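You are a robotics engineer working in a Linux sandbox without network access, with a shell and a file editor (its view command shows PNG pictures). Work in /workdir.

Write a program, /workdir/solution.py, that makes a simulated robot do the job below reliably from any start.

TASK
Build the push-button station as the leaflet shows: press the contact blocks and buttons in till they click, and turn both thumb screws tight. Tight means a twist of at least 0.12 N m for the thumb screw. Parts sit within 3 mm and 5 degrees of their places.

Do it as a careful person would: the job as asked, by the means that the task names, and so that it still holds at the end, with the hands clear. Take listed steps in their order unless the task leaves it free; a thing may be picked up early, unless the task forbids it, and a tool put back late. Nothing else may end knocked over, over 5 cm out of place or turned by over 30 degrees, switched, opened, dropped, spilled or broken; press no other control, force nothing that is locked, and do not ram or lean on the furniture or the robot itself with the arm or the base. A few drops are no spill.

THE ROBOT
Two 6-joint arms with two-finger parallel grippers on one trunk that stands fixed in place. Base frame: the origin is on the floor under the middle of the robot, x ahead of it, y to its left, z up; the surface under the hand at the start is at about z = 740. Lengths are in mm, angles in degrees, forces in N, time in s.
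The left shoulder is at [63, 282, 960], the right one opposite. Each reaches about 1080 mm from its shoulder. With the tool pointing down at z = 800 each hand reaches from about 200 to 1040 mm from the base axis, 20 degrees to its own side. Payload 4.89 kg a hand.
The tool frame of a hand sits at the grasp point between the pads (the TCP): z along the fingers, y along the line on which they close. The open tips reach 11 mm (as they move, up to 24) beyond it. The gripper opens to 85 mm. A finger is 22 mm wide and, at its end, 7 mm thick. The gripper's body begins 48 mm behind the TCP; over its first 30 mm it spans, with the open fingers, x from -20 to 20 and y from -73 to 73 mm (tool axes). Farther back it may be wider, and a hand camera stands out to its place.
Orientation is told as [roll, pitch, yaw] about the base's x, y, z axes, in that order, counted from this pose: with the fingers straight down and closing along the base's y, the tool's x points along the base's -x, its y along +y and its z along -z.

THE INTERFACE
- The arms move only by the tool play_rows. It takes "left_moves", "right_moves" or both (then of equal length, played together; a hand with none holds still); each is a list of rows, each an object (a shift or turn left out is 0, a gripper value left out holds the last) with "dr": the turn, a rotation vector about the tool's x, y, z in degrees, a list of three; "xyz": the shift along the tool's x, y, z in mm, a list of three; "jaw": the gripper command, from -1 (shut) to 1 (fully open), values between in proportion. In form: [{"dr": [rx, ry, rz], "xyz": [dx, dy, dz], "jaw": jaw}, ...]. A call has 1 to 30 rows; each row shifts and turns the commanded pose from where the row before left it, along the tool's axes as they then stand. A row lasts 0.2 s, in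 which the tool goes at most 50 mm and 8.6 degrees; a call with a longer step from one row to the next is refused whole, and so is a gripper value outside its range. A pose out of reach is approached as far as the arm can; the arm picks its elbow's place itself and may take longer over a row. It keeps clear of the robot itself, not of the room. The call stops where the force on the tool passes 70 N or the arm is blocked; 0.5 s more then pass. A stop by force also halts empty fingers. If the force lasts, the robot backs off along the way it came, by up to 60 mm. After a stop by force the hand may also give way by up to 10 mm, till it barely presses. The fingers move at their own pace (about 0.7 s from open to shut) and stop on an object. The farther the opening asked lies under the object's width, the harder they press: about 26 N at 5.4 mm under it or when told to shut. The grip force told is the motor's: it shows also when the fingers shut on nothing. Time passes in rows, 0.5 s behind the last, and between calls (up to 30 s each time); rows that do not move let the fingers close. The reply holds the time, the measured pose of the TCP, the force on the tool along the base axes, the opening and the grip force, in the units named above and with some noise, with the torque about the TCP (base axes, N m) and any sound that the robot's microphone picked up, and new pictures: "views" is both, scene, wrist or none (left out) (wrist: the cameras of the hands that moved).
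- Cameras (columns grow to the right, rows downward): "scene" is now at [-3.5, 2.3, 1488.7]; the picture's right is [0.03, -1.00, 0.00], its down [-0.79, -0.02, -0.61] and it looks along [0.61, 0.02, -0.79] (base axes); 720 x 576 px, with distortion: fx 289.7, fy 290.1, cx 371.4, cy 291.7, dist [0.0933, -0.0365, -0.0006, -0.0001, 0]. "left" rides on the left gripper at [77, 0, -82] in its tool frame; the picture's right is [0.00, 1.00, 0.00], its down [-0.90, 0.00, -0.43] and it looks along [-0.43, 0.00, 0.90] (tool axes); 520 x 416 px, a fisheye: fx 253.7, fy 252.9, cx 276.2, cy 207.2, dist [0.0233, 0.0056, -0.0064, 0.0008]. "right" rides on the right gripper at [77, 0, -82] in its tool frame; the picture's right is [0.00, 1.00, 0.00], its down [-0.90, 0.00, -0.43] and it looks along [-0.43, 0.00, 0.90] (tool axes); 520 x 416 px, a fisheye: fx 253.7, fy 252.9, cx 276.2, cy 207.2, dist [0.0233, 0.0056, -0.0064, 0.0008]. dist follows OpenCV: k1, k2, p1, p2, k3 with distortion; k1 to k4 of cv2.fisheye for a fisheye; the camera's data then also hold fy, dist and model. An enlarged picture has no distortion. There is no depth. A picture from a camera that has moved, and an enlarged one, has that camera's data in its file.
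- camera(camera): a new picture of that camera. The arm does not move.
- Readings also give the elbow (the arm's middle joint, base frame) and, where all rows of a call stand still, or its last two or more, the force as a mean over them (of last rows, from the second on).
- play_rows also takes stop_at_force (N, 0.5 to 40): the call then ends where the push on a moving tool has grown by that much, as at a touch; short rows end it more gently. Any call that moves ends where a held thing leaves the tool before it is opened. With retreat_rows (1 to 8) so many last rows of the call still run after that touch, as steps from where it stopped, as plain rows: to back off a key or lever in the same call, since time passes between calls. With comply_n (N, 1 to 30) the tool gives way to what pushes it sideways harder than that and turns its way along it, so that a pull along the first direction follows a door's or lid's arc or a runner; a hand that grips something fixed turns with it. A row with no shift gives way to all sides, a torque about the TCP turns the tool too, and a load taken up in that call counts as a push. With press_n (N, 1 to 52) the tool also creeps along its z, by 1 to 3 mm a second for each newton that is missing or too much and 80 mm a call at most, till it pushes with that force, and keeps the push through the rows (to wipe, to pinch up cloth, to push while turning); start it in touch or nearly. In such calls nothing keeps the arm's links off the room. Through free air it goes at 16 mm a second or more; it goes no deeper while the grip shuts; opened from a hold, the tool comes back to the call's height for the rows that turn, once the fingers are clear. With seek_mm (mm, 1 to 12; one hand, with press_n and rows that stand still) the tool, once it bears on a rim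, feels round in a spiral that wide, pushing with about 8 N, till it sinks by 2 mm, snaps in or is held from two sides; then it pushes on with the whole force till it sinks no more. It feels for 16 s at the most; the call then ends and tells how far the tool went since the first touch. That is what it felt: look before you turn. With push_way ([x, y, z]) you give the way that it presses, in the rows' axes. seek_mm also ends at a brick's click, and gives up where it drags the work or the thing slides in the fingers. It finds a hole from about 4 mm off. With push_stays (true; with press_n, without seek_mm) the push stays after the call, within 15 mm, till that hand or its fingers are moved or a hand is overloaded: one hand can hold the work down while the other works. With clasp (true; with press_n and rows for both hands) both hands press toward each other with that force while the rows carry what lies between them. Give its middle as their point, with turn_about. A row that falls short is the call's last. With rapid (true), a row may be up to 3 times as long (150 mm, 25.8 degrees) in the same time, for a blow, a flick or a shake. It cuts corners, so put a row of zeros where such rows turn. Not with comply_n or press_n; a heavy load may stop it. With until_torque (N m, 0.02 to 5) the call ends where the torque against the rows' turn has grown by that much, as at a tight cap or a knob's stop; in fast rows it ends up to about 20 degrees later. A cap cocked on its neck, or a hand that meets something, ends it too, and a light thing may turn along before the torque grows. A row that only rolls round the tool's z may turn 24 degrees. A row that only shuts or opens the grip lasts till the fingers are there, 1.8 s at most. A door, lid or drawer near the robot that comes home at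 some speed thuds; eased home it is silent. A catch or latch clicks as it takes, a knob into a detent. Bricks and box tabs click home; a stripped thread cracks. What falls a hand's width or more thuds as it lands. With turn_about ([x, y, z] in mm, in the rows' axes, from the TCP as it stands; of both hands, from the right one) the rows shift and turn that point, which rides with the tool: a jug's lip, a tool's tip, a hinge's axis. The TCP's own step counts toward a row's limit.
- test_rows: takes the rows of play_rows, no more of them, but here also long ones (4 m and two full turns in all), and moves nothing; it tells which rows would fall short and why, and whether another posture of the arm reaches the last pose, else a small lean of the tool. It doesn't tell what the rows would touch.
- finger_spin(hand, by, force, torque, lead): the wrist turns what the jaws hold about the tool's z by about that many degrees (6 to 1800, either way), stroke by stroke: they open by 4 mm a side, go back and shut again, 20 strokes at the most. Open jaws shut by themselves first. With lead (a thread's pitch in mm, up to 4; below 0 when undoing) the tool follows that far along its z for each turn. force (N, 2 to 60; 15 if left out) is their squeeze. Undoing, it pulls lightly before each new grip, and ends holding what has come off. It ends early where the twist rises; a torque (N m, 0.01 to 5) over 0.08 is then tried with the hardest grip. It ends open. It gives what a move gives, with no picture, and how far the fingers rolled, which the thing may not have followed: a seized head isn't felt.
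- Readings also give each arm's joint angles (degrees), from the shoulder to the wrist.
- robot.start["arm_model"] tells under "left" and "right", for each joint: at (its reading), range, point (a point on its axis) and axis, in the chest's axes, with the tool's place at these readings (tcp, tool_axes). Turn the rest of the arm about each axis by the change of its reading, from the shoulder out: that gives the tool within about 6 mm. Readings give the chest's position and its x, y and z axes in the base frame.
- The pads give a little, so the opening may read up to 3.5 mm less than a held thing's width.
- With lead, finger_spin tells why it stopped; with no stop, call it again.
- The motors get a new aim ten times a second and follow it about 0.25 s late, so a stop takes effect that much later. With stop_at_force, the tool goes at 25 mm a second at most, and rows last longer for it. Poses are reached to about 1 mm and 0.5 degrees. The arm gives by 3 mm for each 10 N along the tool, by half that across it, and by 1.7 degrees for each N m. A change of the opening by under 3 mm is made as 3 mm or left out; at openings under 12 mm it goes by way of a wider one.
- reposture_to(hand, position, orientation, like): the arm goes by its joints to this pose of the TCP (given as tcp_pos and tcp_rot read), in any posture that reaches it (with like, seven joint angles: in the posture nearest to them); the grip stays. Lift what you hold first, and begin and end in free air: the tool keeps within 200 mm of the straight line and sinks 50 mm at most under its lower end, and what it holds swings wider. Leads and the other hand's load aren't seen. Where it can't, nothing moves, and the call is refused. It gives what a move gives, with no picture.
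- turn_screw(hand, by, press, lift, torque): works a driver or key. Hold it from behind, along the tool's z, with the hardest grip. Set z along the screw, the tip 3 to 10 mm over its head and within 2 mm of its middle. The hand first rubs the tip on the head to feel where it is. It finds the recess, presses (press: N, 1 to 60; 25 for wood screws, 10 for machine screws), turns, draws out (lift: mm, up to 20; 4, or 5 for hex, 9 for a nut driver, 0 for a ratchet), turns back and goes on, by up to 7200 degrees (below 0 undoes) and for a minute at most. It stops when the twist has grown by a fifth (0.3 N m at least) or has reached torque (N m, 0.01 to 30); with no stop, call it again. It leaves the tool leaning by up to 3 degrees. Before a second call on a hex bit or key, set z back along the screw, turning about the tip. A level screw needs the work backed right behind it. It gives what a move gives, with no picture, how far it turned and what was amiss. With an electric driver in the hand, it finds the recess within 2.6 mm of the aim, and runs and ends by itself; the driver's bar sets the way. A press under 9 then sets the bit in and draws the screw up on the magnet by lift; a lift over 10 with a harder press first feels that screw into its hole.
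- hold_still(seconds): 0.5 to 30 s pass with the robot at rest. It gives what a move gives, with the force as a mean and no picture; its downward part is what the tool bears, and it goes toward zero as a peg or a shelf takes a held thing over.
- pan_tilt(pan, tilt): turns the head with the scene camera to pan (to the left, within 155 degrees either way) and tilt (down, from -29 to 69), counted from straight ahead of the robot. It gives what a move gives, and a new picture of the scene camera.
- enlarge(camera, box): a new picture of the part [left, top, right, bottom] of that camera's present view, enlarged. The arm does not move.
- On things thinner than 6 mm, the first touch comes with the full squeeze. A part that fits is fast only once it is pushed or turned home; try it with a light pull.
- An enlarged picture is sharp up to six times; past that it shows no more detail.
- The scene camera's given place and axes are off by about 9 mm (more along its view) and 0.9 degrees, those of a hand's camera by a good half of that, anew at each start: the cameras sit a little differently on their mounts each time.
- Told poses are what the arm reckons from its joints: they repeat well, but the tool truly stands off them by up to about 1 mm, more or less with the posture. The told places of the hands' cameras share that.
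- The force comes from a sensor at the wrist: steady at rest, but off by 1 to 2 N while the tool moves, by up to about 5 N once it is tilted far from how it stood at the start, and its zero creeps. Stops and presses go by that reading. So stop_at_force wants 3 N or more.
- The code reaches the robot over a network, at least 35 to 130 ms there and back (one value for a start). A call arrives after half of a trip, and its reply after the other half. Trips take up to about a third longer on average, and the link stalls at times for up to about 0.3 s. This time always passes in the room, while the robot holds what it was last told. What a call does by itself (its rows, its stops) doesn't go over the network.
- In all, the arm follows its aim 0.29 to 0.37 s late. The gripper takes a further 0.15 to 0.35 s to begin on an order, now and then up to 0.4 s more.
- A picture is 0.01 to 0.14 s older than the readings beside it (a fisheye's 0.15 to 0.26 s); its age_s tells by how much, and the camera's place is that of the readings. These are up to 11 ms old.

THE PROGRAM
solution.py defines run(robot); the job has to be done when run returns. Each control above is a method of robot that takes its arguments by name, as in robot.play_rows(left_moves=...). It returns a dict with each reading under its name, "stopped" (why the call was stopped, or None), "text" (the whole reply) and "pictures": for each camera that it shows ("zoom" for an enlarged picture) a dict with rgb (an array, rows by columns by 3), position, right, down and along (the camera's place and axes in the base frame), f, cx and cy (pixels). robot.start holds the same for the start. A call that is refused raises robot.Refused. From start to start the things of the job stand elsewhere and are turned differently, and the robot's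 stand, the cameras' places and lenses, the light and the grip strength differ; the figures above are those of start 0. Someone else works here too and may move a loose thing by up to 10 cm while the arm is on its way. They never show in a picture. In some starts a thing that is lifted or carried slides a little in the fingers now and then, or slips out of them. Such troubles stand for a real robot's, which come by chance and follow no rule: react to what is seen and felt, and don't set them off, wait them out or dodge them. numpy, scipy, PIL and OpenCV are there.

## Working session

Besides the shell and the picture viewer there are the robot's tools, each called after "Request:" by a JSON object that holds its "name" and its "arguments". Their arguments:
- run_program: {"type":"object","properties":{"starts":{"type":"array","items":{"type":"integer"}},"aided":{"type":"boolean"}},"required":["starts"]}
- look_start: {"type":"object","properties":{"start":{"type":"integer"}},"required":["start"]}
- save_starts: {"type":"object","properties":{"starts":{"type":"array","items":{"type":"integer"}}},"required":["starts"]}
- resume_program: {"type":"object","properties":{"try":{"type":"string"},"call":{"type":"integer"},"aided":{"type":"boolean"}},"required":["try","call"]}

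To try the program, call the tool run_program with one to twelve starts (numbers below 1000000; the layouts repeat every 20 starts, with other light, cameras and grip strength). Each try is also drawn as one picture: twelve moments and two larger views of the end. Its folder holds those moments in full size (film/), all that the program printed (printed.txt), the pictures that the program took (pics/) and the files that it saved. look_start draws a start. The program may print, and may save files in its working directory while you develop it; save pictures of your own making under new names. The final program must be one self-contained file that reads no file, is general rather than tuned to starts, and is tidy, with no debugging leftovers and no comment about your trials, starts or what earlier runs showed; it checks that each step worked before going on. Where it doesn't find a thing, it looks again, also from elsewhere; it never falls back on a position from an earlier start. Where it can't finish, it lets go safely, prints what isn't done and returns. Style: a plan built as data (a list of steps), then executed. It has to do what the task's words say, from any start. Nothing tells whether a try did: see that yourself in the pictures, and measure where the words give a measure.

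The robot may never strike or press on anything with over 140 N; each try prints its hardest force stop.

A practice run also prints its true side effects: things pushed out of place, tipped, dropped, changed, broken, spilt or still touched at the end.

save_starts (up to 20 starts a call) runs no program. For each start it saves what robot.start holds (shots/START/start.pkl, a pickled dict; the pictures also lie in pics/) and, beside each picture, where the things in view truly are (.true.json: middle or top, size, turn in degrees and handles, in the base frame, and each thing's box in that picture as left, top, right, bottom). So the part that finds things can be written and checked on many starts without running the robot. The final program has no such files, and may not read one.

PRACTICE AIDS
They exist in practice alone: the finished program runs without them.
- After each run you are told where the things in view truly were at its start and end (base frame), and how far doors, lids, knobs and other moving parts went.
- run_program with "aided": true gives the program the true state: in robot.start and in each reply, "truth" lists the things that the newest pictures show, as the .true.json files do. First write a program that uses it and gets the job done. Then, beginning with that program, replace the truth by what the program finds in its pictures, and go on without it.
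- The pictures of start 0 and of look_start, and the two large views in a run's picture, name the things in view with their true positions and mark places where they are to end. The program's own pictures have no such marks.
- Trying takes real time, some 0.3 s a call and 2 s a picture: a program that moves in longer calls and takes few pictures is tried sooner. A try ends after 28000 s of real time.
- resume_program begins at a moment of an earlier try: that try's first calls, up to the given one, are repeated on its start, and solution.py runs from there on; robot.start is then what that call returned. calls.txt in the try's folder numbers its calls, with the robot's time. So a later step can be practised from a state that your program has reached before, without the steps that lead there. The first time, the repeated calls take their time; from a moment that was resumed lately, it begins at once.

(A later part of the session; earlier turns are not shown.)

```bash
cd /workdir && cat dev/p4_bench.py
```

```text
# ---------------------------------------------------------------- the table

THREE_SIDES = ((0, 30, -30), (115, 90, 140), (-115, -90, -140))


def assembled(fitted):
    """The station as a kind of its own, with these parts in their places."""
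    parts = [solid for kind, place in fitted for solid in placed(kind.shape, place)]
    if not any(kind is LID for kind, _ in fitted):
        return Kind("station", BASE.shape + parts)
    outside = [solid for solid in parts if solid.points[:, 2].max() > 40]
    return Kind("station", outside + BASE.shape[:2] + [Solid(None, BASE.shape[0].points)])


def tool_at(grip, pitch=0, flip=0, shallower=0):
    """The TCP's pose in a part's frame for this grip."""
    return grip.tips @ Pose(R=turn(Y * pitch) @ turn(Z * flip)) @ Pose(Z * -(tip_of(grip.width) + shallower))


def lean_of(pose):
    """How far the fingers point away from straight down."""
    return float(np.degrees(np.arccos(np.clip(-pose.R[2, 2], -1, 1))))


def grasps(thing):
    """The ways to take a thing from above: (cost, the thing turned to suit, grip, TCP in the thing's frame)."""
    found = []
    for yaw, (number, grip), pitch, flip, shallower in itertools.product(
            range(0, 360, thing.kind.period), enumerate(thing.kind.grips), (0, -20, 20), (0, 180), (0, 4)):
        turned, tool = Thing(thing.kind, thing.pose @ Pose(R=turn(Z * yaw))), tool_at(grip, pitch, flip, shallower)
        lean = lean_of(turned.pose @ tool)
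        if lean < 48:
            cost = 3 * lean + 10 * abs(pitch) + 50 * shallower + 60 * number + 400 * (grip.use == "lift")
            found.append((cost, turned, grip, tool))
    return sorted(found, key=lambda entry: entry[0])[:200]


class Bench:
    """The robot and what it knows of the things on the table. It is wary once a step has had a setback."""

    def __init__(self, robot, parts):
        self.link = Link(robot)
        self.hands = [Hand(self.link, "left"), Hand(self.link, "right")]
        self.head = Head(self.link)
        self.loose, self.fitted = Counter(parts), []
        self.station, self.things, self.doubts, self.hunts = None, [], [], Counter()
        self.edge, self.clutter = None, np.empty((0, 3))
        self.wary, self.whim = False, np.random.default_rng(0)

    @property
    def holder(self):
        return next((hand for hand in self.hands if hand.load), None)

    def other(self, hand):
        return self.hands[hand is self.hands[0]]

    def handiest(self, point):
        """Both hands, the one that gets to the point more easily first."""
        return sorted(self.hands, key=lambda hand: (not hand.reaches(point), hand.span(point)))

    def replace(self, thing, by=None):
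        self.things = [other for other in self.things if other is not thing] + ([by] if by else [])
        if thing is self.station and by:
            self.station = by

    def add_to_station(self, kind, place):
        self.loose[kind] -= 1
        self.fitted.append((kind, place))
        self.replace(self.station, Thing(assembled(self.fitted), self.station.pose))

    # -- looking

    def survey(self):
        """Takes the hands out of the way and finds everything with the scene camera."""
        for hand in self.hands:
            self.park(hand)
        view = self.head.look()
        corners = tuple(zip(WORK_X, WORK_Y))
        bare = ndimage.binary_opening(laid_out(view, view.maps["table"], area_between(*corners), 0) > 0.5, np.ones((15, 15)))
        if bare.sum() < 100:
            raise Setback("the table is not in sight")
        self.edge = ConvexHull(area_between(*corners).cells[bare]).equations
        area = area_between(*corners, self.edge)
        for hand in self.hands:
            hand.table_edge = self.edge

        known = []
        for thing in self.things:
            again = refitted([view], thing, covers_near([other for other in self.things if other is not thing], thing.middle))
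            if again.score > SURE - 0.2 * (thing.kind is LEAFLET) and length(again.middle - thing.middle) < 6:
                known.append(thing)
        if not any(thing.kind is LEAFLET for thing in known):
            poses = [level(760, 0, TABLE, yaw) for yaw in range(-120, -59, 5)]
            known += [refitted([view], Thing(LEAFLET, pose), reach=10)
                      for score, pose in search([view], LEAFLET.shape, poses, 300, step=10)[:1] if score > 0.25]
        station = self.station.kind if self.station else assembled([])
        order = ("yellow", "grey", "green", "red", "blue", "white", "black")
        missing = Counter([station, STAND]) + self.loose - Counter(thing.kind for thing in known)
        missing = dict(sorted(missing.items(), key=lambda item: (order.index(item[0].colour), not item[0].oblong)))
        self.things = known + find(view, missing, area, known, doubts=self.doubts)
        self.station = next((thing for thing in self.things if thing.kind is station), self.station)
        if self.station is None:
            raise Setback("the base is not in sight")
        self.replace(self.station, self.station)

        unknown = (1 - view.maps["table"]) * (1 - silhouette(view, [s for thing in self.things for s in thing.shape], 9))
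        inside = Area(area.cells, ndimage.binary_erosion(area.usable, iterations=6))
        cells = area.cells[::2, ::2][ndimage.binary_opening(laid_out(view, unknown, inside, 15) > 0.6, np.ones((4, 4)))[::2, ::2]]
        self.clutter = np.vstack([np.column_stack([cells, np.full(len(cells), TABLE + z)]) for z in (10, 30, 50, 70)])

    def look_down_on(self, hand, point, size, rolls=range(-135, 136, 45)):
        """Takes the hand camera above a point and looks at so many mm round it."""
        self.park(self.other(hand))
        _, yaw, roll = hand.wrist(Pose(point, tool_axes(0)))
        above = np.append(point[:2], max(point[2], TABLE + 20) + 25 + 0.3 * size + 30 * bool(hand.load))
        options = []
        for turned, ahead in itertools.product(rolls, (70 - 0.15 * size, 0)):
            axes = tool_axes(yaw - roll + turned)
            options.append([hand.within_span(Pose(above - ahead * axes[:, 0], axes))])
        self.go(hand, options, None if hand.load else 85, costs=[0, 150] * len(rolls))
        return hand.look(point, size)

    def measure(self, hand, thing, within=30.0):
        """Finds a thing on the table again with the hand's camera; None if it is not there."""
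        radius = thing.kind.size / 2 + within + 15
        view = self.look_down_on(hand, thing.middle, 2 * radius)
        area = area_between(thing.middle[:2] - radius, thing.middle[:2] + radius, self.edge)
        others = [other for other in self.things if other is not thing]
        wanted = {**{kind: 0 for kind in +self.loose}, thing.kind: 1}
        found = next(iter(find(view, wanted, area, others, hand.held.shape if hand.load else ())), None)
        self.replace(thing, found)
        return found

    def locate(self, hand, kind, point, radius, likely=()):
        """Looks from three sides for a thing of this kind, however it lies; None if there is none."""
        views = [self.look_down_on(hand, point, 2 * radius + 20, rolls) for rolls in THREE_SIDES]
        found = find_anyhow(views, kind, point, radius, self.things, likely)
        self.replace(None, found)
        return found

    def hunt(self, kind):
        """Searches the table with the hand cameras for a part that the scene camera does not show."""
        self.hunts[kind] += 1
        if self.hunts[kind] > 3:
            raise Setback(f"the {kind.name} is lost")
        spots = [np.array([x, y, TABLE + 20]) for x in (370, 560, 750) for y in range(-400, 401, 200)]
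        for spot in sorted(spots, key=lambda spot: length(spot - self.station.middle)):
            try:
                if self.locate(self.handiest(spot)[0], kind, spot, 130):
                    return
            except Unreachable:
                continue
        raise Setback(f"the {kind.name} is nowhere to be seen")

    def calibrate(self, hand, thing):
        """Learns how the hand's camera sits on its mount by viewing one thing from three sides."""
        sights, corners = [], thing.kind.shape[0].points
        poses = [level(*thing.middle[:2], TABLE, bearing(thing.pose.R[:, 0]) + yaw) for yaw in (-3, 0, 3, 177, 180, 183)]
        for rolls in THREE_SIDES:
            view = self.look_down_on(hand, thing.middle, thing.kind.size + 100, rolls)
            matches = [Thing(thing.kind, pose) for _, pose in search([view], thing.kind.shape, poses, 40, step=2.5)[:4]]
            for reach in (6, 2):
                matches = [refitted([view], match, free=NEARLY_LEVEL, reach=reach) for match in matches]
            best = max(matches, key=lambda match: match.score)
            if best.score < SURE:
                raise Setback(f"the {thing.kind.name} is not where it was seen")
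            sights.append((view.camera, (view.camera.inverse() @ best.pose)(corners)))
        start = level(*best.pose.p[:2], TABLE, best.pose.yaw)

        def misses(x):
            error, true = Pose(x[:3], turn(x[3:6])), (start @ level(x[6], x[7], 0, x[8]))(corners)
            return np.append([(camera @ error)(seen) - true for camera, seen in sights], x[:6] / (12, 12, 12, 1, 1, 1))

        x = least_squares(misses, np.zeros(9)).x
        if np.sqrt(np.mean(misses(x) ** 2)) > 1.2:
            raise Setback(f"the views of the {thing.kind.name} do not agree")
        hand.mount = hand.mount @ Pose(x[:3], turn(x[3:6]))
        found = Thing(thing.kind, start @ level(x[6], x[7], 0, x[8]))
        self.replace(thing, found)
        return found

    # -- moving

    def obstacles(self, ignore=None):
        return np.vstack([self.clutter] + [thing.skin for thing in self.things if thing is not ignore])

    def route(self, hand, goal):
        """A way to the goal, clear of all things and round the leaflet if need be. A load is carried low."""
        start, points = hand.pose, self.obstacles()
        if length((goal.p - start.p)[:2]) < 12 and length(turn_of(start.R.T @ goal.R)) < 8:
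            return [goal]
        corners = np.vstack([solid.points for solid in hand.solids()])
        floor, step, opening = (TABLE + 25, 20, None) if hand.load else (TABLE + 55, 40, 85)

        def clear_height(pose):
            lowest, best = max(floor - (corners @ pose.R[2]).min(), 0 if hand.load else pose.p[2]), (-99, 0)
            for z in lowest + np.arange(0, 136, 15):
                best = max(best, (round(min(hand.room(Pose((*pose.p[:2], z), pose.R), points, opening), 12)), -z))
                if best[0] == 12:
                    break
            return best[0], -best[1]

        ways = []
        for via in ([], [pose.shifted(X * min(560 - pose.p[0], 0)) for pose in (start, goal)]):
            poses = [hand.within_span(pose) for pose in hand.course([*via, goal], step, 7.5)]
            rooms, heights = np.transpose([clear_height(pose) for pose in poses])
            heights[[0, -1]] = np.maximum(heights[[0, -1]], (start.p[2], goal.p[2]))
            count = np.arange(len(poses))
            heights = (heights - (20 if hand.load else 35) * np.abs(count - count[:, None])).max(axis=1)
            way = [Pose((*pose.p[:2], z), pose.R) for pose, z in zip(poses, heights)]
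            ways.append((rooms.sum() - 12 * len(rooms), way + [goal]))
            if rooms.min() == 12:
                break
        return max(ways, key=lambda entry: entry[0])[1]

    def go(self, hand, options, opening=None, ignore=None, costs=None):
        """Each option is a list of poses to take in turn. Goes to the first pose of the best; returns its number."""
        points, yaw = self.obstacles(ignore), hand.wrist(hand.pose)[1]
        openings, ranked = np.broadcast_to(opening, len(options)), []
        for number, poses in enumerate(options):
            room = min(hand.room(pose, points, openings[number]) for pose in poses)
            roll = max(abs(hand.wrist(pose)[2]) for pose in poses)
            cost = 40 * max(8 - room, 0) + 200 * max(1 - room, 0) + 3 * max(roll - 125, 0) + abs(hand.wrist(poses[0])[1] - yaw) / 3
            if room > -3 and roll < 168:
                ranked.append((cost + (costs[number] if costs else 0) + self.wary * self.whim.uniform(0, 60), number))
        for _, number in sorted(ranked)[:12]:
            way = self.route(hand, options[number][0])
            if hand.can_follow(way + options[number][1:]):
                hand.follow(way, opening=openings[number])
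                return number
        raise Unreachable(f"the {hand.side} hand has no clear way there")

    def park(self, hand):
        if length(hand.pose.p - hand.home.p) > 20:
            hand.follow(self.route(hand, hand.home), within=4)

    def clear_spots(self, near, room):
        """Points of the bare table that both hands reach, as (cost, point), the handiest first."""
        spots = np.array([spot for spot in itertools.product(range(360, 661, 30), range(-240, 241, 30), [TABLE])
                          if all(hand.reaches(np.array(spot), -30) for hand in self.hands)])
        lacking = [room - cKDTree(self.obstacles()[:, :2]).query(spots[:, :2])[0],
                   130 - cKDTree(self.station.skin[:, :2]).query(spots[:, :2])[0],
                   170 + beyond(self.edge, spots)]
        costs = np.linalg.norm(spots - near, axis=1) / 4 + (10, 5, 5) @ np.maximum(lacking, 0)
        return [(costs[k], spots[k]) for k in np.argsort(costs)[:15]]

    # -- handling

    def grasp(self, hand, found, places):
        """Takes a thing that has been measured closely, so that the wrist can turn it to one of the places; lifts it clear."""
        self.park(self.other(hand))
        choices, options, costs = grasps(found), [], []
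        clear = max(found.skin[:, 2].max() + 15, TABLE + 52)
        for cost, turned, grip, tool in choices:
            goal = turned.pose @ tool
            back = (clear - goal(Z * tip_of(grip.width))[2]) / goal.R[2, 2]
            options.append([goal @ Pose(Z * back * share) for share in (1, 0.5, 0)])
            roll = min(abs(hand.wrist(place @ tool)[2]) for place in places) if grip.use == "fit" else 0
            costs.append(cost + 3 * max(roll - 125, 0) + 300 * (roll > 160))
        openings = [grip.width + 9 for _, _, grip, _ in choices]
        number = self.go(hand, options, openings, found, costs)
        (_, turned, grip, tool), approach = choices[number], options[number][2].inverse() @ options[number][0]

        self.replace(found)
        view = hand.look(found.middle, found.kind.size + 60)
        turned = refitted([view], turned, covers_near(self.things, found.middle), reach=2.5)
        if turned.score < 0.6 * found.score:
            raise Setback(f"the {found.kind.name} has been moved")
        goal = turned.pose @ tool
        hand.follow([goal @ approach], within=0.8)
        if hand.feel(goal) > 4:
            hand.follow([goal @ approach], within=4, step=15)
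            raise Unreachable(f"the fingers met something beside the {found.kind.name}")
        hand.take(turned, grip, FROM_TABLE if turned.pose.R[2, 2] > 0.9999 else UNSURE)
        if hand.feel(goal @ Pose(Z * -20), step=5) > 8:
            hand.let_go()
            raise Setback(f"the {found.kind.name} does not come free")
        hand.follow([goal @ approach], within=4, step=15)

    def drag_clear(self, hand, thing):
        """Draws a thing on the table away from its neighbours, with the shut finger tips on its top."""
        self.park(self.other(hand))
        skin, others = thing.skin, cKDTree(self.obstacles(thing)[:, :2])

        def room(shift):
            gaps = [min(others.query((skin + share * shift)[:, :2])[0].min(), 30) for share in (0.2, 0.5, 1)]
            return sum(gaps) - max(beyond(self.edge, skin + shift).max() + 40, 0)

        shift = max((turn(Z * yaw) @ X * 45 for yaw in range(0, 360, 20)), key=room)
        top = np.append(thing.middle[:2], skin[:, 2].max() + tip_of(0))
        goals = [Pose(top, tool_axes(bearing(shift) + yaw)) for yaw in (0, 90, 180, 270)]
        goal = goals[self.go(hand, [[goal.shifted(Z * 25), goal.shifted(shift + Z * 5)] for goal in goals], 0, thing)]
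        hand.feel(goal.shifted(Z * -5))
        hand.play(hand.rows([hand.pose.shifted(shift)], 5), press_n=6)
        hand.back_off()

    def pick(self, kind, fitters, places):
        """Picks up the part of this kind that is nearest to the station, so that it can end in one of these hands."""
        def hands_for(thing):
            upright = thing.pose.R[2, 2] > 0.7
            return sorted(self.handiest(thing.middle), key=lambda hand: (
                not hand.reaches(thing.middle, 25), (hand if upright else self.other(hand)) not in fitters))

        if not any(thing.kind is kind for thing in self.things):
            self.hunt(kind)
        seen = min((thing for thing in self.things if thing.kind is kind), key=lambda thing: length(thing.middle - self.station.middle))
        if self.wary:
            self.replace(seen)
            found = self.locate(hands_for(seen)[0], kind, seen.middle, kind.size / 2 + 35)
        else:
            found = self.measure(hands_for(seen)[0], seen)
        if found is None:
            self.doubts.append(seen)
            raise Setback(f"the {kind.name} is not where it was seen")
        for hand in hands_for(found):
            with contextlib.suppress(Unreachable):
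                return self.grasp(hand, found, places)
        if found.skin[:, 2].min() < TABLE + 3:
            self.drag_clear(hands_for(found)[0], found)
        raise Setback(f"there was no room for the fingers round the {kind.name}")

    def hand_over(self, giver):
        """Rights a part by passing it to the other hand, which takes it by its top."""
        taker, kind, top = self.other(giver), giver.load.kind, giver.load.pose.R[:, 2]
        self.park(taker)
        lean = np.clip(90 - length(turn_between(Z, top)) / 2, 35, 55)
        axes = max((turn(X * -giver.sign * lean) @ tool_axes(yaw) for yaw in (90, -90)), key=lambda axes: (axes @ top)[2])
        choices = [(cost + 8 * height, spot + Z * height) for cost, spot in self.clear_spots(giver.pose.p, 70) for height in (75, 130)]
        self.go(giver, [[Pose(point, axes) @ Pose(-giver.load.middle)] for _, point in choices], costs=[cost for cost, _ in choices])
        giver.leeway = UNSURE
        giver.check_load(giver.look(giver.held.middle, kind.size + 45))

        part, grip = giver.held, kind.grips[0]
        goals = [part.pose @ tool_at(grip, flip=flip) for flip in (0, 180)]
        goal = goals[self.go(taker, [[goal @ Pose(Z * -70), goal] for goal in goals], grip.width + 13)]
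        taker.follow([goal @ Pose(Z * -25)], within=0.8, step=15)
        if taker.feel(goal) > 2:
            raise Setback(f"the {taker.side} hand did not get round the {kind.name}")
        taker.take(part, grip, FROM_HAND)
        giver.let_go(55)
        self.park(giver)

    def set_down(self, hand):
        """Puts the load on a free spot of the table that both hands reach."""
        self.park(self.other(hand))
        lean = turn(turn_between(hand.load.pose.R @ hand.grip.down, Z))
        height = max((solid.points @ lean[2]).max() + (0 if solid.colour else 2) for solid in hand.solids())
        choices = [(cost, Pose(spot + Z * height, tool_axes(yaw) @ lean))
                   for cost, spot in self.clear_spots(hand.pose.p, 60) for yaw in range(0, 360, 30)]
        number = self.go(hand, [[pose.shifted(Z * 55), pose] for _, pose in choices], costs=[cost for cost, _ in choices])
        hand.feel(choices[number][1].shifted(Z * -1))
        hand.let_go(55)

    def fetch(self, kind, fitters, places):
        """Gets a part of this kind into one of these hands, held by its top; returns that hand."""
        for _ in range(4):
            if not self.holder:
                self.pick(kind, fitters, places)
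            if self.holder.grip.use == "pass" and self.other(self.holder) in fitters and self.holder.fumbles < 3:
                self.hand_over(self.holder)
            if self.holder.grip.use == "fit" and self.holder in fitters and self.holder.fumbles < 3:
                return self.holder
            self.set_down(self.holder)
            self.survey()
        raise Setback(f"the {kind.name} could not be got into the right hold")
```

```bash
cd /workdir && cat dev/p5_job.py; cat dev/hook.py; cat dev/x_tort.py; cat dev/mk_tort.py
```

```text
# ---------------------------------------------------------------- the steps

TIGHT, THREAD = 0.22, 0.8
ATTEMPTS = 20

Step = namedtuple("Step", "title action kind place joint", defaults=(None, None, None))
# Heights of a part above its place. hover: where it is lined up; mouth: where it meets the rim;
# guided: below this it may feel round for the way in; slack: where it comes to rest before it is secured.
Joint = namedtuple("Joint", "hover mouth guided slack yaws secure")


def get_ready(bench, step):
    """Finds the parts and learns how the three cameras sit."""
    bench.things = []
    bench.survey()
    targets = [bench.station, next((thing for thing in bench.things if thing.kind is LID), bench.station)]
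    targets = min((targets, targets[::-1]), key=lambda pair: max(hand.span(t.middle) for hand, t in zip(bench.hands, pair)))
    found = [bench.calibrate(hand, target) for hand, target in zip(bench.hands, targets)]
    clear_away(bench, step)
    bench.head.correct(found)
    bench.things = list({thing.kind: thing for thing in found}.values())
    bench.station = next(thing for thing in found if thing.kind is not LID)


def sight_station(bench, hand, view, station=None):
    """The station's exact pose in this view."""
    covers, station = hand.held.shape if hand.load else (), station or bench.station
    poses = [station.pose @ Pose(R=turn(Z * yaw)) for yaw in (-2, 0, 2)]
    _, start = search([view], station.kind.shape, poses, 9, covers)[0]
    found = refitted([view], Thing(station.kind, start), covers, ON_LEVEL, 2.0)
    if found.score < 0.3:
        raise Setback("the station is not where it was seen")
    bench.replace(bench.station, Thing(bench.station.kind, level(*found.pose.p[:2], TABLE, found.pose.yaw)))
    return found.pose


def places_for(step):
    """A part's place in the station's frame, in each of the turns in which it may go in."""
    return [step.place @ Pose(R=turn(Z * yaw)) for yaw in step.joint.yaws]


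def hover(bench, hand, step, anew=False):
    """Takes the hand above a part's place (anew: from another side); returns that place, turned to suit the hand.

    The lid is held aside, over the table, so that the camera sees past it to the base.
    """
    bench.park(bench.other(hand))
    tools = [hand.load.pose.inverse()] if hand.load else [tool_at(step.kind.grips[0], flip=flip) for flip in (0, 180)]
    asides = (-95, 95) if hand.load and step.kind is LID else (0,)
    places, options, costs = [], [], []
    for tool, place, aside in itertools.product(tools, places_for(step), asides):
        goal = bench.station.pose @ place @ tool
        above = hand.within_span((goal @ Pose(Y * aside)).shifted(Z * step.joint.hover))
        places.append(place)
        options.append([above, goal.shifted(Z * step.joint.mouth)])
        costs.append(length(above.p - hand.pose.p) / 2 + 10 * max(beyond(bench.edge, above.p) + 50, 0)
                     + 300 * (anew and abs(wrap(goal.yaw - hand.pose.yaw)) < 60))
    return places[bench.go(hand, options, None if hand.load else step.kind.grips[0].width + 10, bench.station, costs)]


def look_at_place(bench, hand, step):
    middle = (bench.station.pose @ step.place)(step.kind.middle)
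    if hand.load:
        middle = (middle + hand.held.middle) / 2
    return hand.look(middle, 100 + step.kind.size * 1.3)


def insert(bench, hand, step):
    """Lines the held part up with its place and lowers it in as far as it goes freely."""
    joint, bench.link.sounds = step.joint, ""
    place = hover(bench, hand, step)
    view = look_at_place(bench, hand, step)
    hand.check_load(view)
    goal = sight_station(bench, hand, view) @ place @ hand.load.pose.inverse()
    if lean_of(goal) > 25:
        bench.set_down(hand)
        raise Setback(f"the {step.kind.name} sits too askew in the fingers")
    hand.follow([goal.shifted(Z * min(joint.mouth + 20, joint.hover))], step=20)
    hand.follow([goal.shifted(Z * (joint.mouth + 3))], within=0.4, step=10)
    hand.feel(goal.shifted(Z * -2), step=2)

    def height():
        return hand.pose.p[2] - goal.p[2]

    entered = joint.slack + max(1.6, (joint.mouth - joint.slack) / 4)
    if entered < height() < joint.guided and not bench.link.clicked:
        hand.press(7, seek=3)
    if entered < height() and not bench.link.clicked:
        raise Setback(f"the {step.kind.name} did not go in")


def misfit(bench, hand, step):
    """Looks how a part sits: (mm aside, mm too high, degrees askew)."""
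    view = look_at_place(bench, hand, step)
    if hand.load:
        hand.check_load(view)
        home, part = sight_station(bench, hand, view) @ step.place, hand.held
    else:
        sight = sight_station(bench, hand, view, Thing(assembled(bench.fitted + [(step.kind, step.place)]), bench.station.pose))
        home = (bench.station.pose if step.kind is LID else sight) @ step.place
        covers = covers_near([Thing(bench.station.kind, sight)], home.p) if step.kind is not LID else ()
        parts = [refitted([view], Thing(step.kind, home.shifted(Z * z)), covers, (0.5, 0.5, 3, 2, 2, 2), 2.0)
                 for z in (0, step.joint.slack + 3)]
        part = max(parts, key=lambda thing: thing.score)
        if part.score < SURE:
            raise Setback(f"the {step.kind.name} is not in its place")
    offset = home.inverse() @ part.pose
    return length(offset.p[:2]), offset.p[2], np.degrees(np.arccos(min(offset.R[2, 2], 1)))


def sits(bench, hand, step, height):
    """Whether a part is in its place and at most so much too high. A free hand looks from up to three sides."""
    for look in range(1 if hand.load else 3):
        if not hand.load:
            hover(bench, hand, step, anew=look > 0)
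        with contextlib.suppress(Setback):
            if np.less(misfit(bench, hand, step), (2.0, height, 4.0)).all():
                return True
    return False


def confirm(bench, hand, step):
    if not sits(bench, hand, step, 2.5):
        raise Setback(f"the {step.kind.name} does not sit right")


def snap_in(bench, hand, step):
    """Presses a part home till it clicks: in the grip, and failing that, with the shut finger tips on its top."""
    if hand.load:
        hand.press(19)
        if not bench.link.clicked:
            hand.press(19, seek=3)
        if not bench.link.clicked and not sits(bench, hand, step, step.joint.slack + 2):
            raise Setback(f"the {step.kind.name} is stuck on the rim")
        hand.let_go()
    if not bench.link.clicked:
        if not sits(bench, hand, step, step.joint.slack + 3):
            raise Setback(f"the {step.kind.name} does not stand in its place")
        goal = Pose((bench.station.pose @ step.place)(Z * (step.kind.height + tip_of(0))), tool_axes(hand.pose.yaw))
        hand.shut()
        hand.follow([goal.shifted(Z * 8)], within=0.6, step=15)
        if hand.feel(goal.shifted(Z * -6), step=2) < 2:
            raise Setback(f"the finger tips did not meet the {step.kind.name}")
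        hand.press(36)
        hand.back_off()
    if not bench.link.clicked:
        confirm(bench, hand, step)


def lay_on(bench, hand, step):
    if hand.load:
        hand.press(8)
        hand.let_go()
    confirm(bench, hand, step)


def tighten(bench, hand, step):
    """Turns a thumb screw down with the fingers till the twist is there."""
    if hand.load:
        hand.let_go()
    if not sits(bench, hand, step, step.joint.slack + 3):
        raise Setback("the thumb screw is not in its hole")
    point = (bench.station.pose @ step.place @ tool_at(step.kind.grips[0])).p
    hand.follow([Pose(point + Z * 20, tool_axes(hand.pose.yaw))], within=0.6)
    if hand.feel(Pose(point, tool_axes(hand.pose.yaw))) > 2:
        raise Setback("the fingers did not get round the thumb screw")
    for _ in range(5):
        hand.follow([Pose(point, tool_axes(hand.pose.yaw))], within=0.6)
        stopped = bench.link.call("finger_spin", hand=hand.side, by=1080, torque=TIGHT, lead=THREAD)["stopped"]
        if stopped:
            break
    hand.back_off()
    if "torque asked" not in (stopped or ""):
        raise Setback(f"the thumb screw did not come tight: {stopped or 'it keeps turning'}")
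    confirm(bench, hand, step)


def already_there(bench, hand, step):
    """Looks for a part that has ended up in or on the station; tells whether it stands in its place."""
    station, home = bench.station, Thing(step.kind, bench.station.pose @ step.place)
    bench.things = [thing for thing in bench.things if thing.kind is not step.kind or not station.near(thing.middle, 45)]
    missing = sum(thing.kind is step.kind for thing in bench.things) < bench.loose[step.kind]
    stray = bench.locate(hand, step.kind, station.middle, 150, [home.pose])
    if not (length(stray.middle - home.middle) < step.joint.slack + 6 if stray else missing):
        return False
    bench.replace(stray)
    if sits(bench, hand, step, step.joint.slack + 2):
        return True
    bench.replace(None, stray)
    return False


def fit_part(bench, step):
    """Fetches a part, puts it into its place, secures it and checks how it sits."""
    if bench.holder and bench.holder.grip.use == "fit" and not bench.measure(bench.holder, bench.station, 110):
        bench.set_down(bench.holder)
    if not bench.holder:
        bench.survey()
    point = (bench.station.pose @ step.place).p
    hand = bench.handiest(point)[0]
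    if bench.holder or not bench.wary or not already_there(bench, hand, step):
        fitters = [hand] + [other for other in bench.hands if other.reaches(point)]
        hand = bench.fetch(step.kind, fitters, [bench.station.pose @ place for place in places_for(step)])
        insert(bench, hand, step)
    step.joint.secure(bench, hand, step)
    bench.add_to_station(step.kind, step.place)


def clear_away(bench, step):
    if bench.holder:
        bench.set_down(bench.holder)
    for hand in bench.hands:
        bench.park(hand)


def recover(bench):
    """Frees the hands from whatever they touch, the empty one first."""
    for hand in sorted(bench.hands, key=lambda hand: hand.load is not None):
        if hand.load and not hand.holds():
            hand.load = None
        hand.leeway, hand.fumbles = UNSURE, hand.fumbles + 1
        if hand.pose.p[2] < TABLE + 130 or lean_of(hand.pose) > 30:
            hand.back_off(45)


SEAT = Joint(hover=45, mouth=4.3, guided=7, slack=1.2, yaws=(0, 180), secure=snap_in)
POSTS = Joint(hover=32, mouth=22, guided=25, slack=0, yaws=(0,), secure=lay_on)
BOSS = Joint(hover=42, mouth=16, guided=13.8, slack=4.8, yaws=range(0, 360, 45), secure=tighten)
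BORE = Joint(hover=46, mouth=14, guided=17, slack=1.2, yaws=(90, 270, 70, 110, 250, 290), secure=snap_in)

PLAN = [
    Step("finding the parts", get_ready),
    Step("first green contact block", fit_part, GREEN_BLOCK, Pose((SEATS[0], 0, FLOOR)), SEAT),
    Step("second green contact block", fit_part, GREEN_BLOCK, Pose((SEATS[1], 0, FLOOR)), SEAT),
    Step("third green contact block", fit_part, GREEN_BLOCK, Pose((SEATS[2], 0, FLOOR)), SEAT),
    Step("red contact block", fit_part, RED_BLOCK, Pose((SEATS[3], 0, FLOOR)), SEAT),
    Step("lid", fit_part, LID, Pose((0, 0, RIM)), POSTS),
    Step("first thumb screw", fit_part, SCREW, Pose((HOLES[0], 0, DECK - 16)), BOSS),
    Step("second thumb screw", fit_part, SCREW, Pose((HOLES[1], 0, DECK - 16)), BOSS),
    Step("green button", fit_part, GREEN_BUTTON, Pose((SEATS[0], 0, DECK - 14)), BORE),
    Step("blue button", fit_part, BLUE_BUTTON, Pose((SEATS[1], 0, DECK - 14)), BORE),
    Step("white button", fit_part, WHITE_BUTTON, Pose((SEATS[2], 0, DECK - 14)), BORE),
    Step("mushroom button", fit_part, MUSHROOM, Pose((SEATS[3], 0, DECK - 14)), BORE),
    Step("taking the hands away", clear_away),
]


def carry_out(bench, step):
    """Tries a step till it has worked; tells whether it has."""
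    bench.link.sounds = ""
    for attempt in range(ATTEMPTS):
        bench.wary = attempt > 0
        try:
            if bench.wary:
                recover(bench)
            step.action(bench, step)
            return True
        except Setback as setback:
            print(f"{step.title}: {setback}")
    return False


def run(robot):
    bench = Bench(robot, [step.kind for step in PLAN if step.kind])
    for number, step in enumerate(PLAN):
        if not carry_out(bench, step):
            carry_out(bench, PLAN[-1])
            print("Not done:", ", ".join(step.title for step in PLAN[number:-1]) or step.title)
            return
    print("The station is built.")


# ================= dev only =================
import pickle as _pk, time as _tm, traceback as _tb, sys as _sys
_log=open('dbg.txt','w'); _B={}; _views=[]
def _d(*a):
    b=_B.get('link'); _log.write(f"{b.readings['clock'] if b else 0:.0f} v{_B.get('v','')} "+' '.join(map(str,a))+'\n'); _log.flush()
def _P(p): return f"{np.round(p.p,1).tolist()}/{np.round(turn_of(p.R),1).tolist()}"
def _T(t): return f"<{t.kind.name} t{np.degrees(np.arccos(np.clip(t.pose.R[2,2],-1,1))):.0f} {np.round(t.middle,1).tolist()} y{t.pose.yaw:.1f} s{t.score:.2f}>"
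def _F(x):
    if isinstance(x,Thing): return _T(x)
    if isinstance(x,Pose): return _P(x)
    if isinstance(x,Hand): return x.side
    if isinstance(x,Kind): return x.name
    if isinstance(x,Step): return x.title
    if isinstance(x,(Bench,View)): return ''
    if isinstance(x,np.ndarray): return str(np.round(x,1).tolist())
    if isinstance(x,(float,np.floating)): return f'{x:.2f}'
    if isinstance(x,(list,tuple)): return '['+' '.join(_F(y) for y in x[:14])+']'
    return str(x)
def _wrap(owner,name,after=None,args=True):
    f=getattr(owner,name) if owner else globals()[name]
    def g(*a,**k):
        t=_tm.process_time(); r=f(*a,**k)
        _d(name,' '.join(_F(x) for x in a) if args else '','->',_F(r),after(a,r) if after else '',f'({_tm.process_time()-t:.1f}s)' if _tm.process_time()-t>1 else '')
        return r
    if owner: setattr(owner,name,g)
    else: globals()[name]=g
_call=Link.call
def _c(self,control,**k):
    _B['link']=self; r=_call(self,control,**k)
    if control=='enlarge' and r.get('truth') is not None: _B['truth']=r['truth']
    if 'left the tool' in str(r.get('stopped')): _d('DROP at',r['left_tcp_pos'],r['right_tcp_pos'])
    if r.get('truth'): _B['truth']=r['truth']
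    ex={a:b for a,b in r.items() if b and not a.startswith(('clock','text','pictures','truth','chest','head','left_','right_','left joints','right joints','taken','every','stopped in','left hand would','right hand would','hardest press','stops so far'))}
    if control=='test_rows' and 'short' in r['text']: _d('  test',r['text'][:150])
    if ex: _d('  ',control,{a:(b.split('; the commanded')[0].replace('the force on the tool changed by as much as was asked','touch')[-90:] if isinstance(b,str) else b) for a,b in ex.items()})
    return r
Link.call=_c
_vi=View.__init__
def _v(self,picture,camera,tint,covers=(),edge=None):
    _vi(self,picture,camera,tint,covers,edge); b=_B.get('bench')
    self.rec=dict(n=len(_views),jpg=cv2.imencode('.png',picture['rgb'][...,::-1])[1],f=picture['f'],cx=picture['cx'],cy=picture['cy'],cam=(camera.p,camera.R),tint=tint,
      covers=[s.points for s in covers],truth=_B.get('truth'),clock=_B['link'].readings['clock'],fits=[],who=_sys._getframe(2).f_code.co_name,
      hands={h.side:((h.pose.p,h.pose.R),h.opening,(h.load.kind.name,h.grip.use,h.load.pose.p,h.load.pose.R,h.leeway) if h.load else None) for h in b.hands},fitted=len(b.fitted),things=[(t.kind.name,0,t.pose.p,t.pose.R,t.score) for t in b.things],edge=b.edge)
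    _views.append(self.rec); _B['v']=self.rec['n']
View.__init__=_v
_lk=Thing.rated
def _rated(thing,views,covers=()):
    _lk(thing,views,covers)
    for view in views: view.rec['fits'].append((thing.kind.name,len(views),thing.pose.p,thing.pose.R,thing.score))
    return thing
Thing.rated=_rated
_bi=Bench.__init__
def _b(self,*a): _B['bench']=self; _bi(self,*a)
Bench.__init__=_b
_seen=[]
def _news(b):
    new=[t for t in b.things if not any(t is o for o in _seen)]; _seen[:]=b.things
    miss=(Counter([STAND,LEAFLET])+b.loose)-Counter(t.kind for t in b.things)
    return (' '.join(_T(t) for t in new) if len(new)<5 else f'{len(new)} new, min score {min(t.score for t in new):.2f} odd '+' '.join(_T(t) for t in new if not np.allclose(t.pose.R[2],t.kind.rests[0].R[2],atol=0.02)))+f' clutter {len(b.clutter)} '+('MISSING '+str([k.name for k in miss.elements()]) if miss else '')
_wrap(Bench,'survey',lambda a,r:_news(a[0]))
_wrap(Bench,'measure'); _wrap(Bench,'calibrate',lambda a,r:_P(a[1].mount)); _wrap(Bench,'locate',lambda a,r:_tt(r)); _wrap(Bench,'hunt'); _wrap(Bench,'set_down')
def _L(h):
    l=h.load; z=l.pose.R[:,2]; return f"mid{np.round(l.middle,1).tolist()} pitch{np.degrees(np.arctan2(z[0],-z[2])):.1f}"
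def _tr(h):
    T=_B.get('truth')
    if not T: return ''
    k=h.load.kind; c=h.held.pose((k.skin.min(axis=0)+k.skin.max(axis=0))/2)
    t=min(T,key=lambda t:length(np.array(t['centre'])-c)); return f"err{np.round(h.pose.R.T@(c-t['centre']),1).tolist()} truetilt {t['tilt']} vs {np.degrees(np.arccos(min(1,h.held.pose.R[2,2]))):.0f}"
def _tt(t):
    T=_B.get('truth')
    if not T or t is None: return ''
    k=t.kind; c=t.pose((k.skin.min(axis=0)+k.skin.max(axis=0))/2); u=min(T,key=lambda u:length(np.array(u['centre'])-c))
    return f"true {u['name']} err{np.round(c-u['centre'],1).tolist()} tilt {u['tilt']}"
_wrap(Head,'correct',lambda a,r:_P(a[0].error),False)
_wrap(Hand,'take',lambda a,r:f'{a[0].side} {a[0].load.kind.name} {a[0].grip.use}{a[0].grip.width} {a[0].opening} {_L(a[0])} lean{lean_of(a[0].pose):.0f}',False); _wrap(Hand,'check_load',lambda a,r:_L(a[0])+f" s{max(f[4] for f in a[1].rec['fits']):.2f} "+_tr(a[0]))
_wrap(Hand,'feel',lambda a,r:np.round(a[0].pose.p-a[1].p,1),False); _wrap(Hand,'press',lambda a,r:np.round(a[0].pose.p,1))
_wrap(None,'sight_station',lambda a,r:f"s{a[2].rec['fits'][-1][4]:.2f}"); _wrap(None,'misfit'); _wrap(None,'carry_out')
_print=print
def print(*a): _d('!!',*a); _print(*a)
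_run=run
def run(robot):
    try: _run(robot)
    except Exception: _d(_tb.format_exc()); _print('CRASH',_tb.format_exc()[-600:])
    finally: _pk.dump(_views,open('views.pkl','wb'))
_fit0=Bench.add_to_station
def _fit1(self,kind,place):
    _fit0(self,kind,place); T=_B.get('truth') or []; c=(self.station.pose@place)((kind.skin.min(axis=0)+kind.skin.max(axis=0))/2)
    if T: u=min(T,key=lambda u:length(np.array(u['centre'])-c)); _d('FITTED',kind.name,u['name'],np.round(u['centre']-c,1).tolist(),'tilt',u['tilt'])
Bench.add_to_station=_fit1
# dev only: the program itself lets parts fall on and beside the station, to practise the recovery
TORT_SEED=1; TORT={'lid':2}; TORT_N=1; TORT_ONLY=None
_ins0=insert; _cnt=Counter(); _rng={}
def insert(bench,hand,step):
    g=_rng.setdefault('g',np.random.default_rng([TORT_SEED,int(abs(bench.link.robot.start['left_tcp_pos'][0])*10)]))
    _cnt[step.title]+=1
    if _cnt[step.title]<=TORT.get(step.kind.name.split()[-1],TORT_N):
        place=hover(bench,hand,step); goal=bench.station.pose@place@hand.load.pose.inverse()
        off=bench.station.pose.R@(np.array([g.uniform(-25,25),g.uniform(-80,80),0]) if step.kind is LID else np.array([g.uniform(-45,45),g.uniform(-45,45),0]))
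        hand.follow([goal.shifted(off+Z*step.joint.hover)],within=3)
        _d('PRACTICE DROP',step.kind.name,np.round(off))
        hand.link.call('play_rows',**{hand.side+'_moves':[{'jaw':min((hand.opening+8)/42.5-1,1)}]})
        hand.play([{'jaw':-1.0}]); raise Setback('practice')
    _ins0(bench,hand,step)
_wrap(Bench,'drag_clear')
_print=lambda *a: None if a and ':' in str(a[0]) and not str(a[0]).startswith('Not') else __import__('builtins').print(*a)
# mk_tort.py SEED A:0,1 B:2,3 ...  -> x_var.py (choice of practice plan by start)
import sys,pickle
M={}
for a in sys.argv[2:]:
    v,ss=a.split(':')
    for s in ss.split(','):
        st=pickle.load(open(f'/workdir/shots/{s}/start.pkl','rb')); M[tuple(st['left_tcp_pos'][:2])+tuple(st['right_tcp_pos'][:2])]=v
open('/workdir/dev/x_var.py','w').write(f'''
TORT_SEED={sys.argv[1]}; _M={M!r}
_parts=[s.kind for s in PLAN if s.kind]; ATTEMPTS=12
_bi2=Bench.__init__
def _b2(self,robot,parts): _bi2(self,robot,_parts)
Bench.__init__=_b2
_run2=run
def run(robot):
    global TORT
    key=np.array(list(robot.start['left_tcp_pos'][:2])+list(robot.start['right_tcp_pos'][:2])); v=_M[min(_M,key=lambda k:length(key-k))]
    keep,TORT=dict(A=([1,2,3,4],dict(block=2)),B=([5],dict(lid=3)),C=([5,6,7],dict(lid=0,screw=2)),D=([5,8,9,10,11],dict(lid=0,button=2)))[v]
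    PLAN[:]=[PLAN[k] for k in [0]+keep+[12]]; _d('VARIANT',v); _run2(robot)
''')
print(','.join(s for a in sys.argv[2:] for s in a.split(':')[1].split(',')))
```

```bash
cd /workdir && cat dev/L.sh; cat dev/show.py; cat dev/lib.py; grep -n -v -E "feel|follow" runs/025_start2/dbg.txt | sed -n 14,75p | cut -c1-230
```

```text
#!/bin/bash
# L.sh run pattern nlines [width]
awk -v a="$2" 'f||$0~a{f=1;print}' /workdir/runs/$1/dbg.txt | grep -v "'stopped in row [0-9]* ([a-z]* hand): touch'" | grep -v "the held thing left" | sed -e 's/ -> None//' -e 's/thumb screw/screw/g' -e 's/  */ /g' -e 's/, /,/g' | cut -c1-${4:-170} | head -$3
# show.py run n1,n2 [size] [c]: views with best fits
import sys; exec(open('/workdir/dev/lib.py').read())
V=loadviews(sys.argv[1]); ns=[int(x) for x in sys.argv[2].split(',')]; size=int(sys.argv[3]) if len(sys.argv)>3 else 420
mode=sys.argv[4] if len(sys.argv)>4 else ''
ims=[]
for n in ns:
    r=V[n]; v=mkview(r); best=[]
    for f in sorted(r['fits'],key=lambda f:-f[4]):
        t=thingof(f,r)
        if all(length(t.middle-o.middle)>15 or (o.kind.name!=t.kind.name and (o.kind.oblong or t.kind.oblong)) for o in best): best.append(t)
    print(n,r['who'],v.size,[(t.kind.name,round(t.score,2)) for t in best][:16])
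    im=drawcovers(v,draw(v,[t.shape for t in best] if 'n' not in mode else []))
    cv2.putText(im,str(n),(5,25),0,0.9,(255,255,0),2)
    rs=lambda im: cv2.resize(im,(size,int(size*im.shape[0]/im.shape[1])),interpolation=cv2.INTER_AREA)
    ims.append(rs(im))
    if 'c' in mode: ims.append(rs(classes(v)))
sheet(ims,max(1,min(len(ims),1400//size)))
"""dev: executes the program parts in one namespace"""
import pickle, glob, json, time, os
from PIL import Image
_D='/workdir/dev/'
for _f in sorted(glob.glob(_D+'p[0-9]_*.py')): exec(compile(open(_f).read(),_f,'exec'))
def campose(p):
    A=np.column_stack([p['right'],p['down'],p['along']]); U,_,V=np.linalg.svd(A)
    return Pose(p['position'],U@V)
def draw(view, shapes, covers=(), size=None, r=1):
    im=np.clip(view.rgb*170/view.light,0,255).astype(np.uint8).copy()
    for sh in shapes:
        l=outline(view,sh,covers,spacing=4)
        for u,v in view.project(l.points): cv2.circle(im,(int(round(u)),int(round(v))),r,(255,0,255),-1)
    return im if size is None else cv2.resize(im,(size,int(size*im.shape[0]/im.shape[1])),interpolation=cv2.INTER_AREA)
def classes(view):
    cols=dict(green=(0,200,0),red=(230,0,0),blue=(0,0,255),yellow=(240,220,0),table=(150,110,70))
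    im=sum(view.maps[k][...,None]*np.array(c) for k,c in cols.items())
    im=im+(view.maps['grey']-view.maps['black']-view.maps['white']).clip(0,1)[...,None]*110+view.maps['white'][...,None]*255
    return im.clip(0,255).astype(np.uint8)
def sheet(ims,cols,out='/workdir/pics/m.png'):
    h=max(i.shape[0] for i in ims); w=max(i.shape[1] for i in ims)
    W=np.zeros((h*((len(ims)+cols-1)//cols),w*cols,3),np.uint8)
    for k,i in enumerate(ims): W[k//cols*h:k//cols*h+i.shape[0],k%cols*w:k%cols*w+i.shape[1]]=i
    Image.fromarray(W).save(out)
KINDS={k.name:k for k in [GREEN_BLOCK,RED_BLOCK,GREEN_BUTTON,BLUE_BUTTON,WHITE_BUTTON,MUSHROOM,SCREW,LID,BASE,STAND,LEAFLET]}
def loadviews(run):
    if not os.path.exists(run): run=glob.glob(f'/workdir/runs/{run}*')[0]
    return pickle.load(open(run+'/views.pkl','rb'))
def mkview(r):
    rgb=cv2.imdecode(r['jpg'],1)[...,::-1]
    return View(dict(rgb=rgb,f=r['f'],cx=r['cx'],cy=r['cy']),Pose(*r['cam']),r['tint'],[Solid(None,p) for p in r['covers']],r.get('edge') if len(r['covers']) else None)
def kindof(name,r):
    if name=='station': return assembled([(s.kind,s.place) for s in PLAN if s.kind][:r['fitted']])
    return KINDS[name]
def thingof(f,r):
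    t=Thing(kindof(f[0],r),Pose(f[2],f[3])); t.score=f[4]; return t
def drawcovers(view,im):
    for s in view.covers:
        h=cv2.convexHull(np.clip(view.project(s.points),-1e4,1e4).astype(np.int32)); cv2.polylines(im,[h],True,(0,255,255),1)
    return im
17:115 v12 sight_station  right  <station t0 [523.8, 25.7, 775.0] y-90.3 s0.00> -> [524.2, 25.9, 740.0]/[-0.0, -0.0, -90.3] s0.78 
18:115 v12 misfit  right lid -> [0.05 0.27 0.21]  
19:115 v12 FITTED lid station lid [0.8, 0.1, 2.0] tilt 0
20:115 v12 carry_out  lid -> True  (10.4s)
21:120 v13 survey  -> None <station t0 [524.2, 25.9, 775.0] y-90.3 s0.00> clutter 1604  
22:125 v14 measure  left <thumb screw t0 [628.2, 290.2, 767.0] y1.6 s1.00> -> <thumb screw t0 [629.7, 290.9, 767.0] y-0.2 s0.95>  
24:134 v15 take  -> None left thumb screw fit17.7 17.8 mid[-0.6, 0.0, 25.0] pitch0.4 lean0 
26:142 v15 PRACTICE DROP thumb screw [38.  3.  0.]
27:144 v15 !! first thumb screw: the thumb screw slipped out of the left hand
28:150 v16 survey  -> None <thumb screw t180 [655.1, 135.2, 747.0] y4.7 s0.93> clutter 1608  
29:168 v19 locate  left thumb screw [524.2, 25.9, 775.0] 150 [[524.7, 127.9, 772.0]/[-0.0, -0.0, -90.3]] -> None  
30:186 v22 locate  left thumb screw [655.1, 135.2, 747.0] 43.85 -> <thumb screw t180 [655.1, 135.2, 747.0] y-3.5 s0.86> true thumb screw err[0.1, 0.2, 0.0] tilt 180 (2.7s)
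32:201 v23 take  -> None left thumb screw lift17.7 17.8 mid[-0.1, 0.0, 22.0] pitch-180.0 lean1 
34:204 v23   test left hand would fall short: row 10, 11 (row 10: joint 3 at its end (1 is at the shoulder); short by 122.0 mm and 0.0 degrees; no clear posture reaches
35:204 v23   test left hand would fall short: row 12, 13 (row 12: joint 3 at its end (1 is at the shoulder); short by 128.0 mm and 0.0 degrees; no clear posture reaches
36:204 v23   test left hand would fall short: row 11, 12 (row 11: joint 3 at its end (1 is at the shoulder); short by 126.0 mm and 0.0 degrees; no clear posture reaches
37:204 v23   test left hand would fall short: row 11, 12 (row 11: joint 3 at its end (1 is at the shoulder); short by 79.0 mm and 0.0 degrees; no clear posture reaches 
38:204 v23   test left hand would fall short: row 11, 12 (row 11: joint 3 at its end (1 is at the shoulder); short by 122.0 mm and 0.0 degrees; no clear posture reaches
39:204 v23   test left hand would fall short: row 12, 13 (row 12: joint 3 at its end (1 is at the shoulder); short by 121.0 mm and 0.0 degrees; no clear posture reaches
40:215 v23    play_rows {'stopped': 'stopped in row 16 (left hand): touch'}
42:218 v23 set_down  left -> None  (2.0s)
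43:224 v24 survey  -> None <thumb screw t180 [687.6, -164.5, 747.0] y-4.4 s0.86> clutter 1612  (1.5s)
44:245 v27 locate  right thumb screw [687.6, -164.5, 747.0] 43.85 -> <thumb screw t180 [686.4, -165.4, 747.0] y6.2 s0.90> true thumb screw err[-0.6, -0.4, 0.0] tilt 180 (4.2s)
46:259 v28 take  -> None right thumb screw lift17.7 17.5 mid[0.0, 0.0, 22.8] pitch180.0 lean0 
48:270 v28    play_rows {'stopped': 'stopped in row 16 (right hand): touch'}
50:273 v28 set_down  right -> None  (1.1s)
51:277 v29 survey  -> None <thumb screw t180 [645.7, -154.0, 747.0] y-4.1 s0.88> clutter 1584  (1.2s)
52:296 v32 locate  right thumb screw [645.7, -154.0, 747.0] 43.85 -> <thumb screw t180 [644.8, -154.5, 747.0] y3.8 s0.90> true thumb screw err[-0.2, 0.5, 0.0] tilt 180 (2.9s)
54:309 v33 take  -> None right thumb screw lift17.7 17.5 mid[0.3, 0.0, 22.1] pitch179.7 lean0 
57:324 v33 set_down  right -> None  (1.1s)
58:328 v34 survey  -> None <thumb screw t180 [689.5, -179.2, 747.0] y-5.7 s0.88> clutter 1596  (1.0s)
59:345 v37 locate  right thumb screw [689.5, -179.2, 747.0] 43.85 -> <thumb screw t180 [688.4, -180.2, 747.0] y4.5 s0.89> true thumb screw err[-0.6, -0.2, 0.0] tilt 180 (2.7s)
61:358 v38 take  -> None right thumb screw lift17.7 17.8 mid[0.1, 0.0, 22.6] pitch179.9 lean0 
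63:368 v38    play_rows {'stopped': 'stopped in row 15 (right hand): touch'}
65:372 v38 set_down  right -> None  
66:376 v39 survey  -> None <thumb screw t180 [583.6, -184.7, 747.0] y4.6 s0.89> clutter 1580  
67:376 v39 !! first thumb screw: the thumb screw could not be got into the right hold
68:376 v40 survey  -> None  clutter 1604  
69:392 v43 locate  left thumb screw [524.2, 25.9, 775.0] 150 [[524.7, 127.9, 772.0]/[-0.0, -0.0, -90.3]] -> None  
70:414 v46 locate  right thumb screw [583.6, -184.7, 747.0] 43.85 -> <thumb screw t180 [583.2, -185.5, 747.0] y2.4 s0.92> true thumb screw err[0.2, -0.5, 0.0] tilt 180 (2.2s)
72:426 v47 take  -> None right thumb screw lift17.7 17.8 mid[-0.4, 0.0, 22.7] pitch179.8 lean0 
74:437 v47    play_rows {'stopped': 'stopped in row 16 (right hand): touch'}
76:440 v47 set_down  right -> None  
77:444 v48 survey  -> None <thumb screw t180 [613.6, -268.3, 747.0] y9.1 s0.88> clutter 1600  (1.3s)
78:461 v51 locate  right thumb screw [613.6, -268.3, 747.0] 43.85 -> <thumb screw t180 [612.5, -269.0, 747.0] y0.9 s0.85> true thumb screw err[-0.5, -0.0, 0.0] tilt 180 (2.4s)
80:473 v52 take  -> None right thumb screw lift17.7 17.1 mid[0.3, 0.0, 21.0] pitch180.0 lean0 
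83:488 v52 set_down  right -> None  (1.0s)
84:492 v53 survey  -> None <thumb screw t180 [589.0, -188.2, 747.0] y5.0 s0.88> clutter 1600  
85:512 v56 locate  right thumb screw [589.0, -188.2, 747.0] 43.85 -> <thumb screw t180 [588.4, -189.1, 747.0] y1.1 s0.89> true thumb screw err[-0.6, -0.1, 0.0] tilt 180 (2.3s)
87:526 v57 take  -> None right thumb screw lift17.7 17.5 mid[-0.4, 0.0, 22.5] pitch-179.8 lean0 
89:536 v57    play_rows {'stopped': 'stopped in row 15 (right hand): touch'}
91:539 v57 set_down  right -> None  
92:543 v58 survey  -> None <thumb screw t180 [599.7, -268.6, 747.0] y-12.2 s0.87> clutter 1608  (1.2s)
93:563 v61 locate  right thumb screw [599.7, -268.6, 747.0] 43.85 -> <thumb screw t180 [598.7, -269.6, 747.0] y4.2 s0.86> true thumb screw err[-0.3, -0.6, 0.0] tilt 180 (3.8s)
95:577 v62 take  -> None right thumb screw lift17.7 17.5 mid[0.1, 0.0, 22.6] pitch179.9 lean0 
98:591 v62 set_down  right -> None  
99:595 v63 survey  -> None <thumb screw t180 [601.1, -266.2, 747.0] y7.7 s0.89> clutter 1596  
100:595 v63 !! first thumb screw: the thumb screw could not be got into the right hold
101:595 v64 survey  -> None  clutter 1608  
102:613 v67 locate  left thumb screw [524.2, 25.9, 775.0] 150 [[524.7, 127.9, 772.0]/[-0.0, -0.0, -90.3]] -> None  
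103:635 v70 locate  right thumb screw [601.1, -266.2, 747.0] 43.85 -> <thumb screw t180 [600.1, -267.3, 747.0] y5.3 s0.86> true thumb screw err[-0.9, -0.3, 0.0] tilt 180 (2.2s)
105:648 v71 take  -> None right thumb screw lift17.7 17.5 mid[0.3, 0.0, 22.6] pitch179.9 lean0 
```

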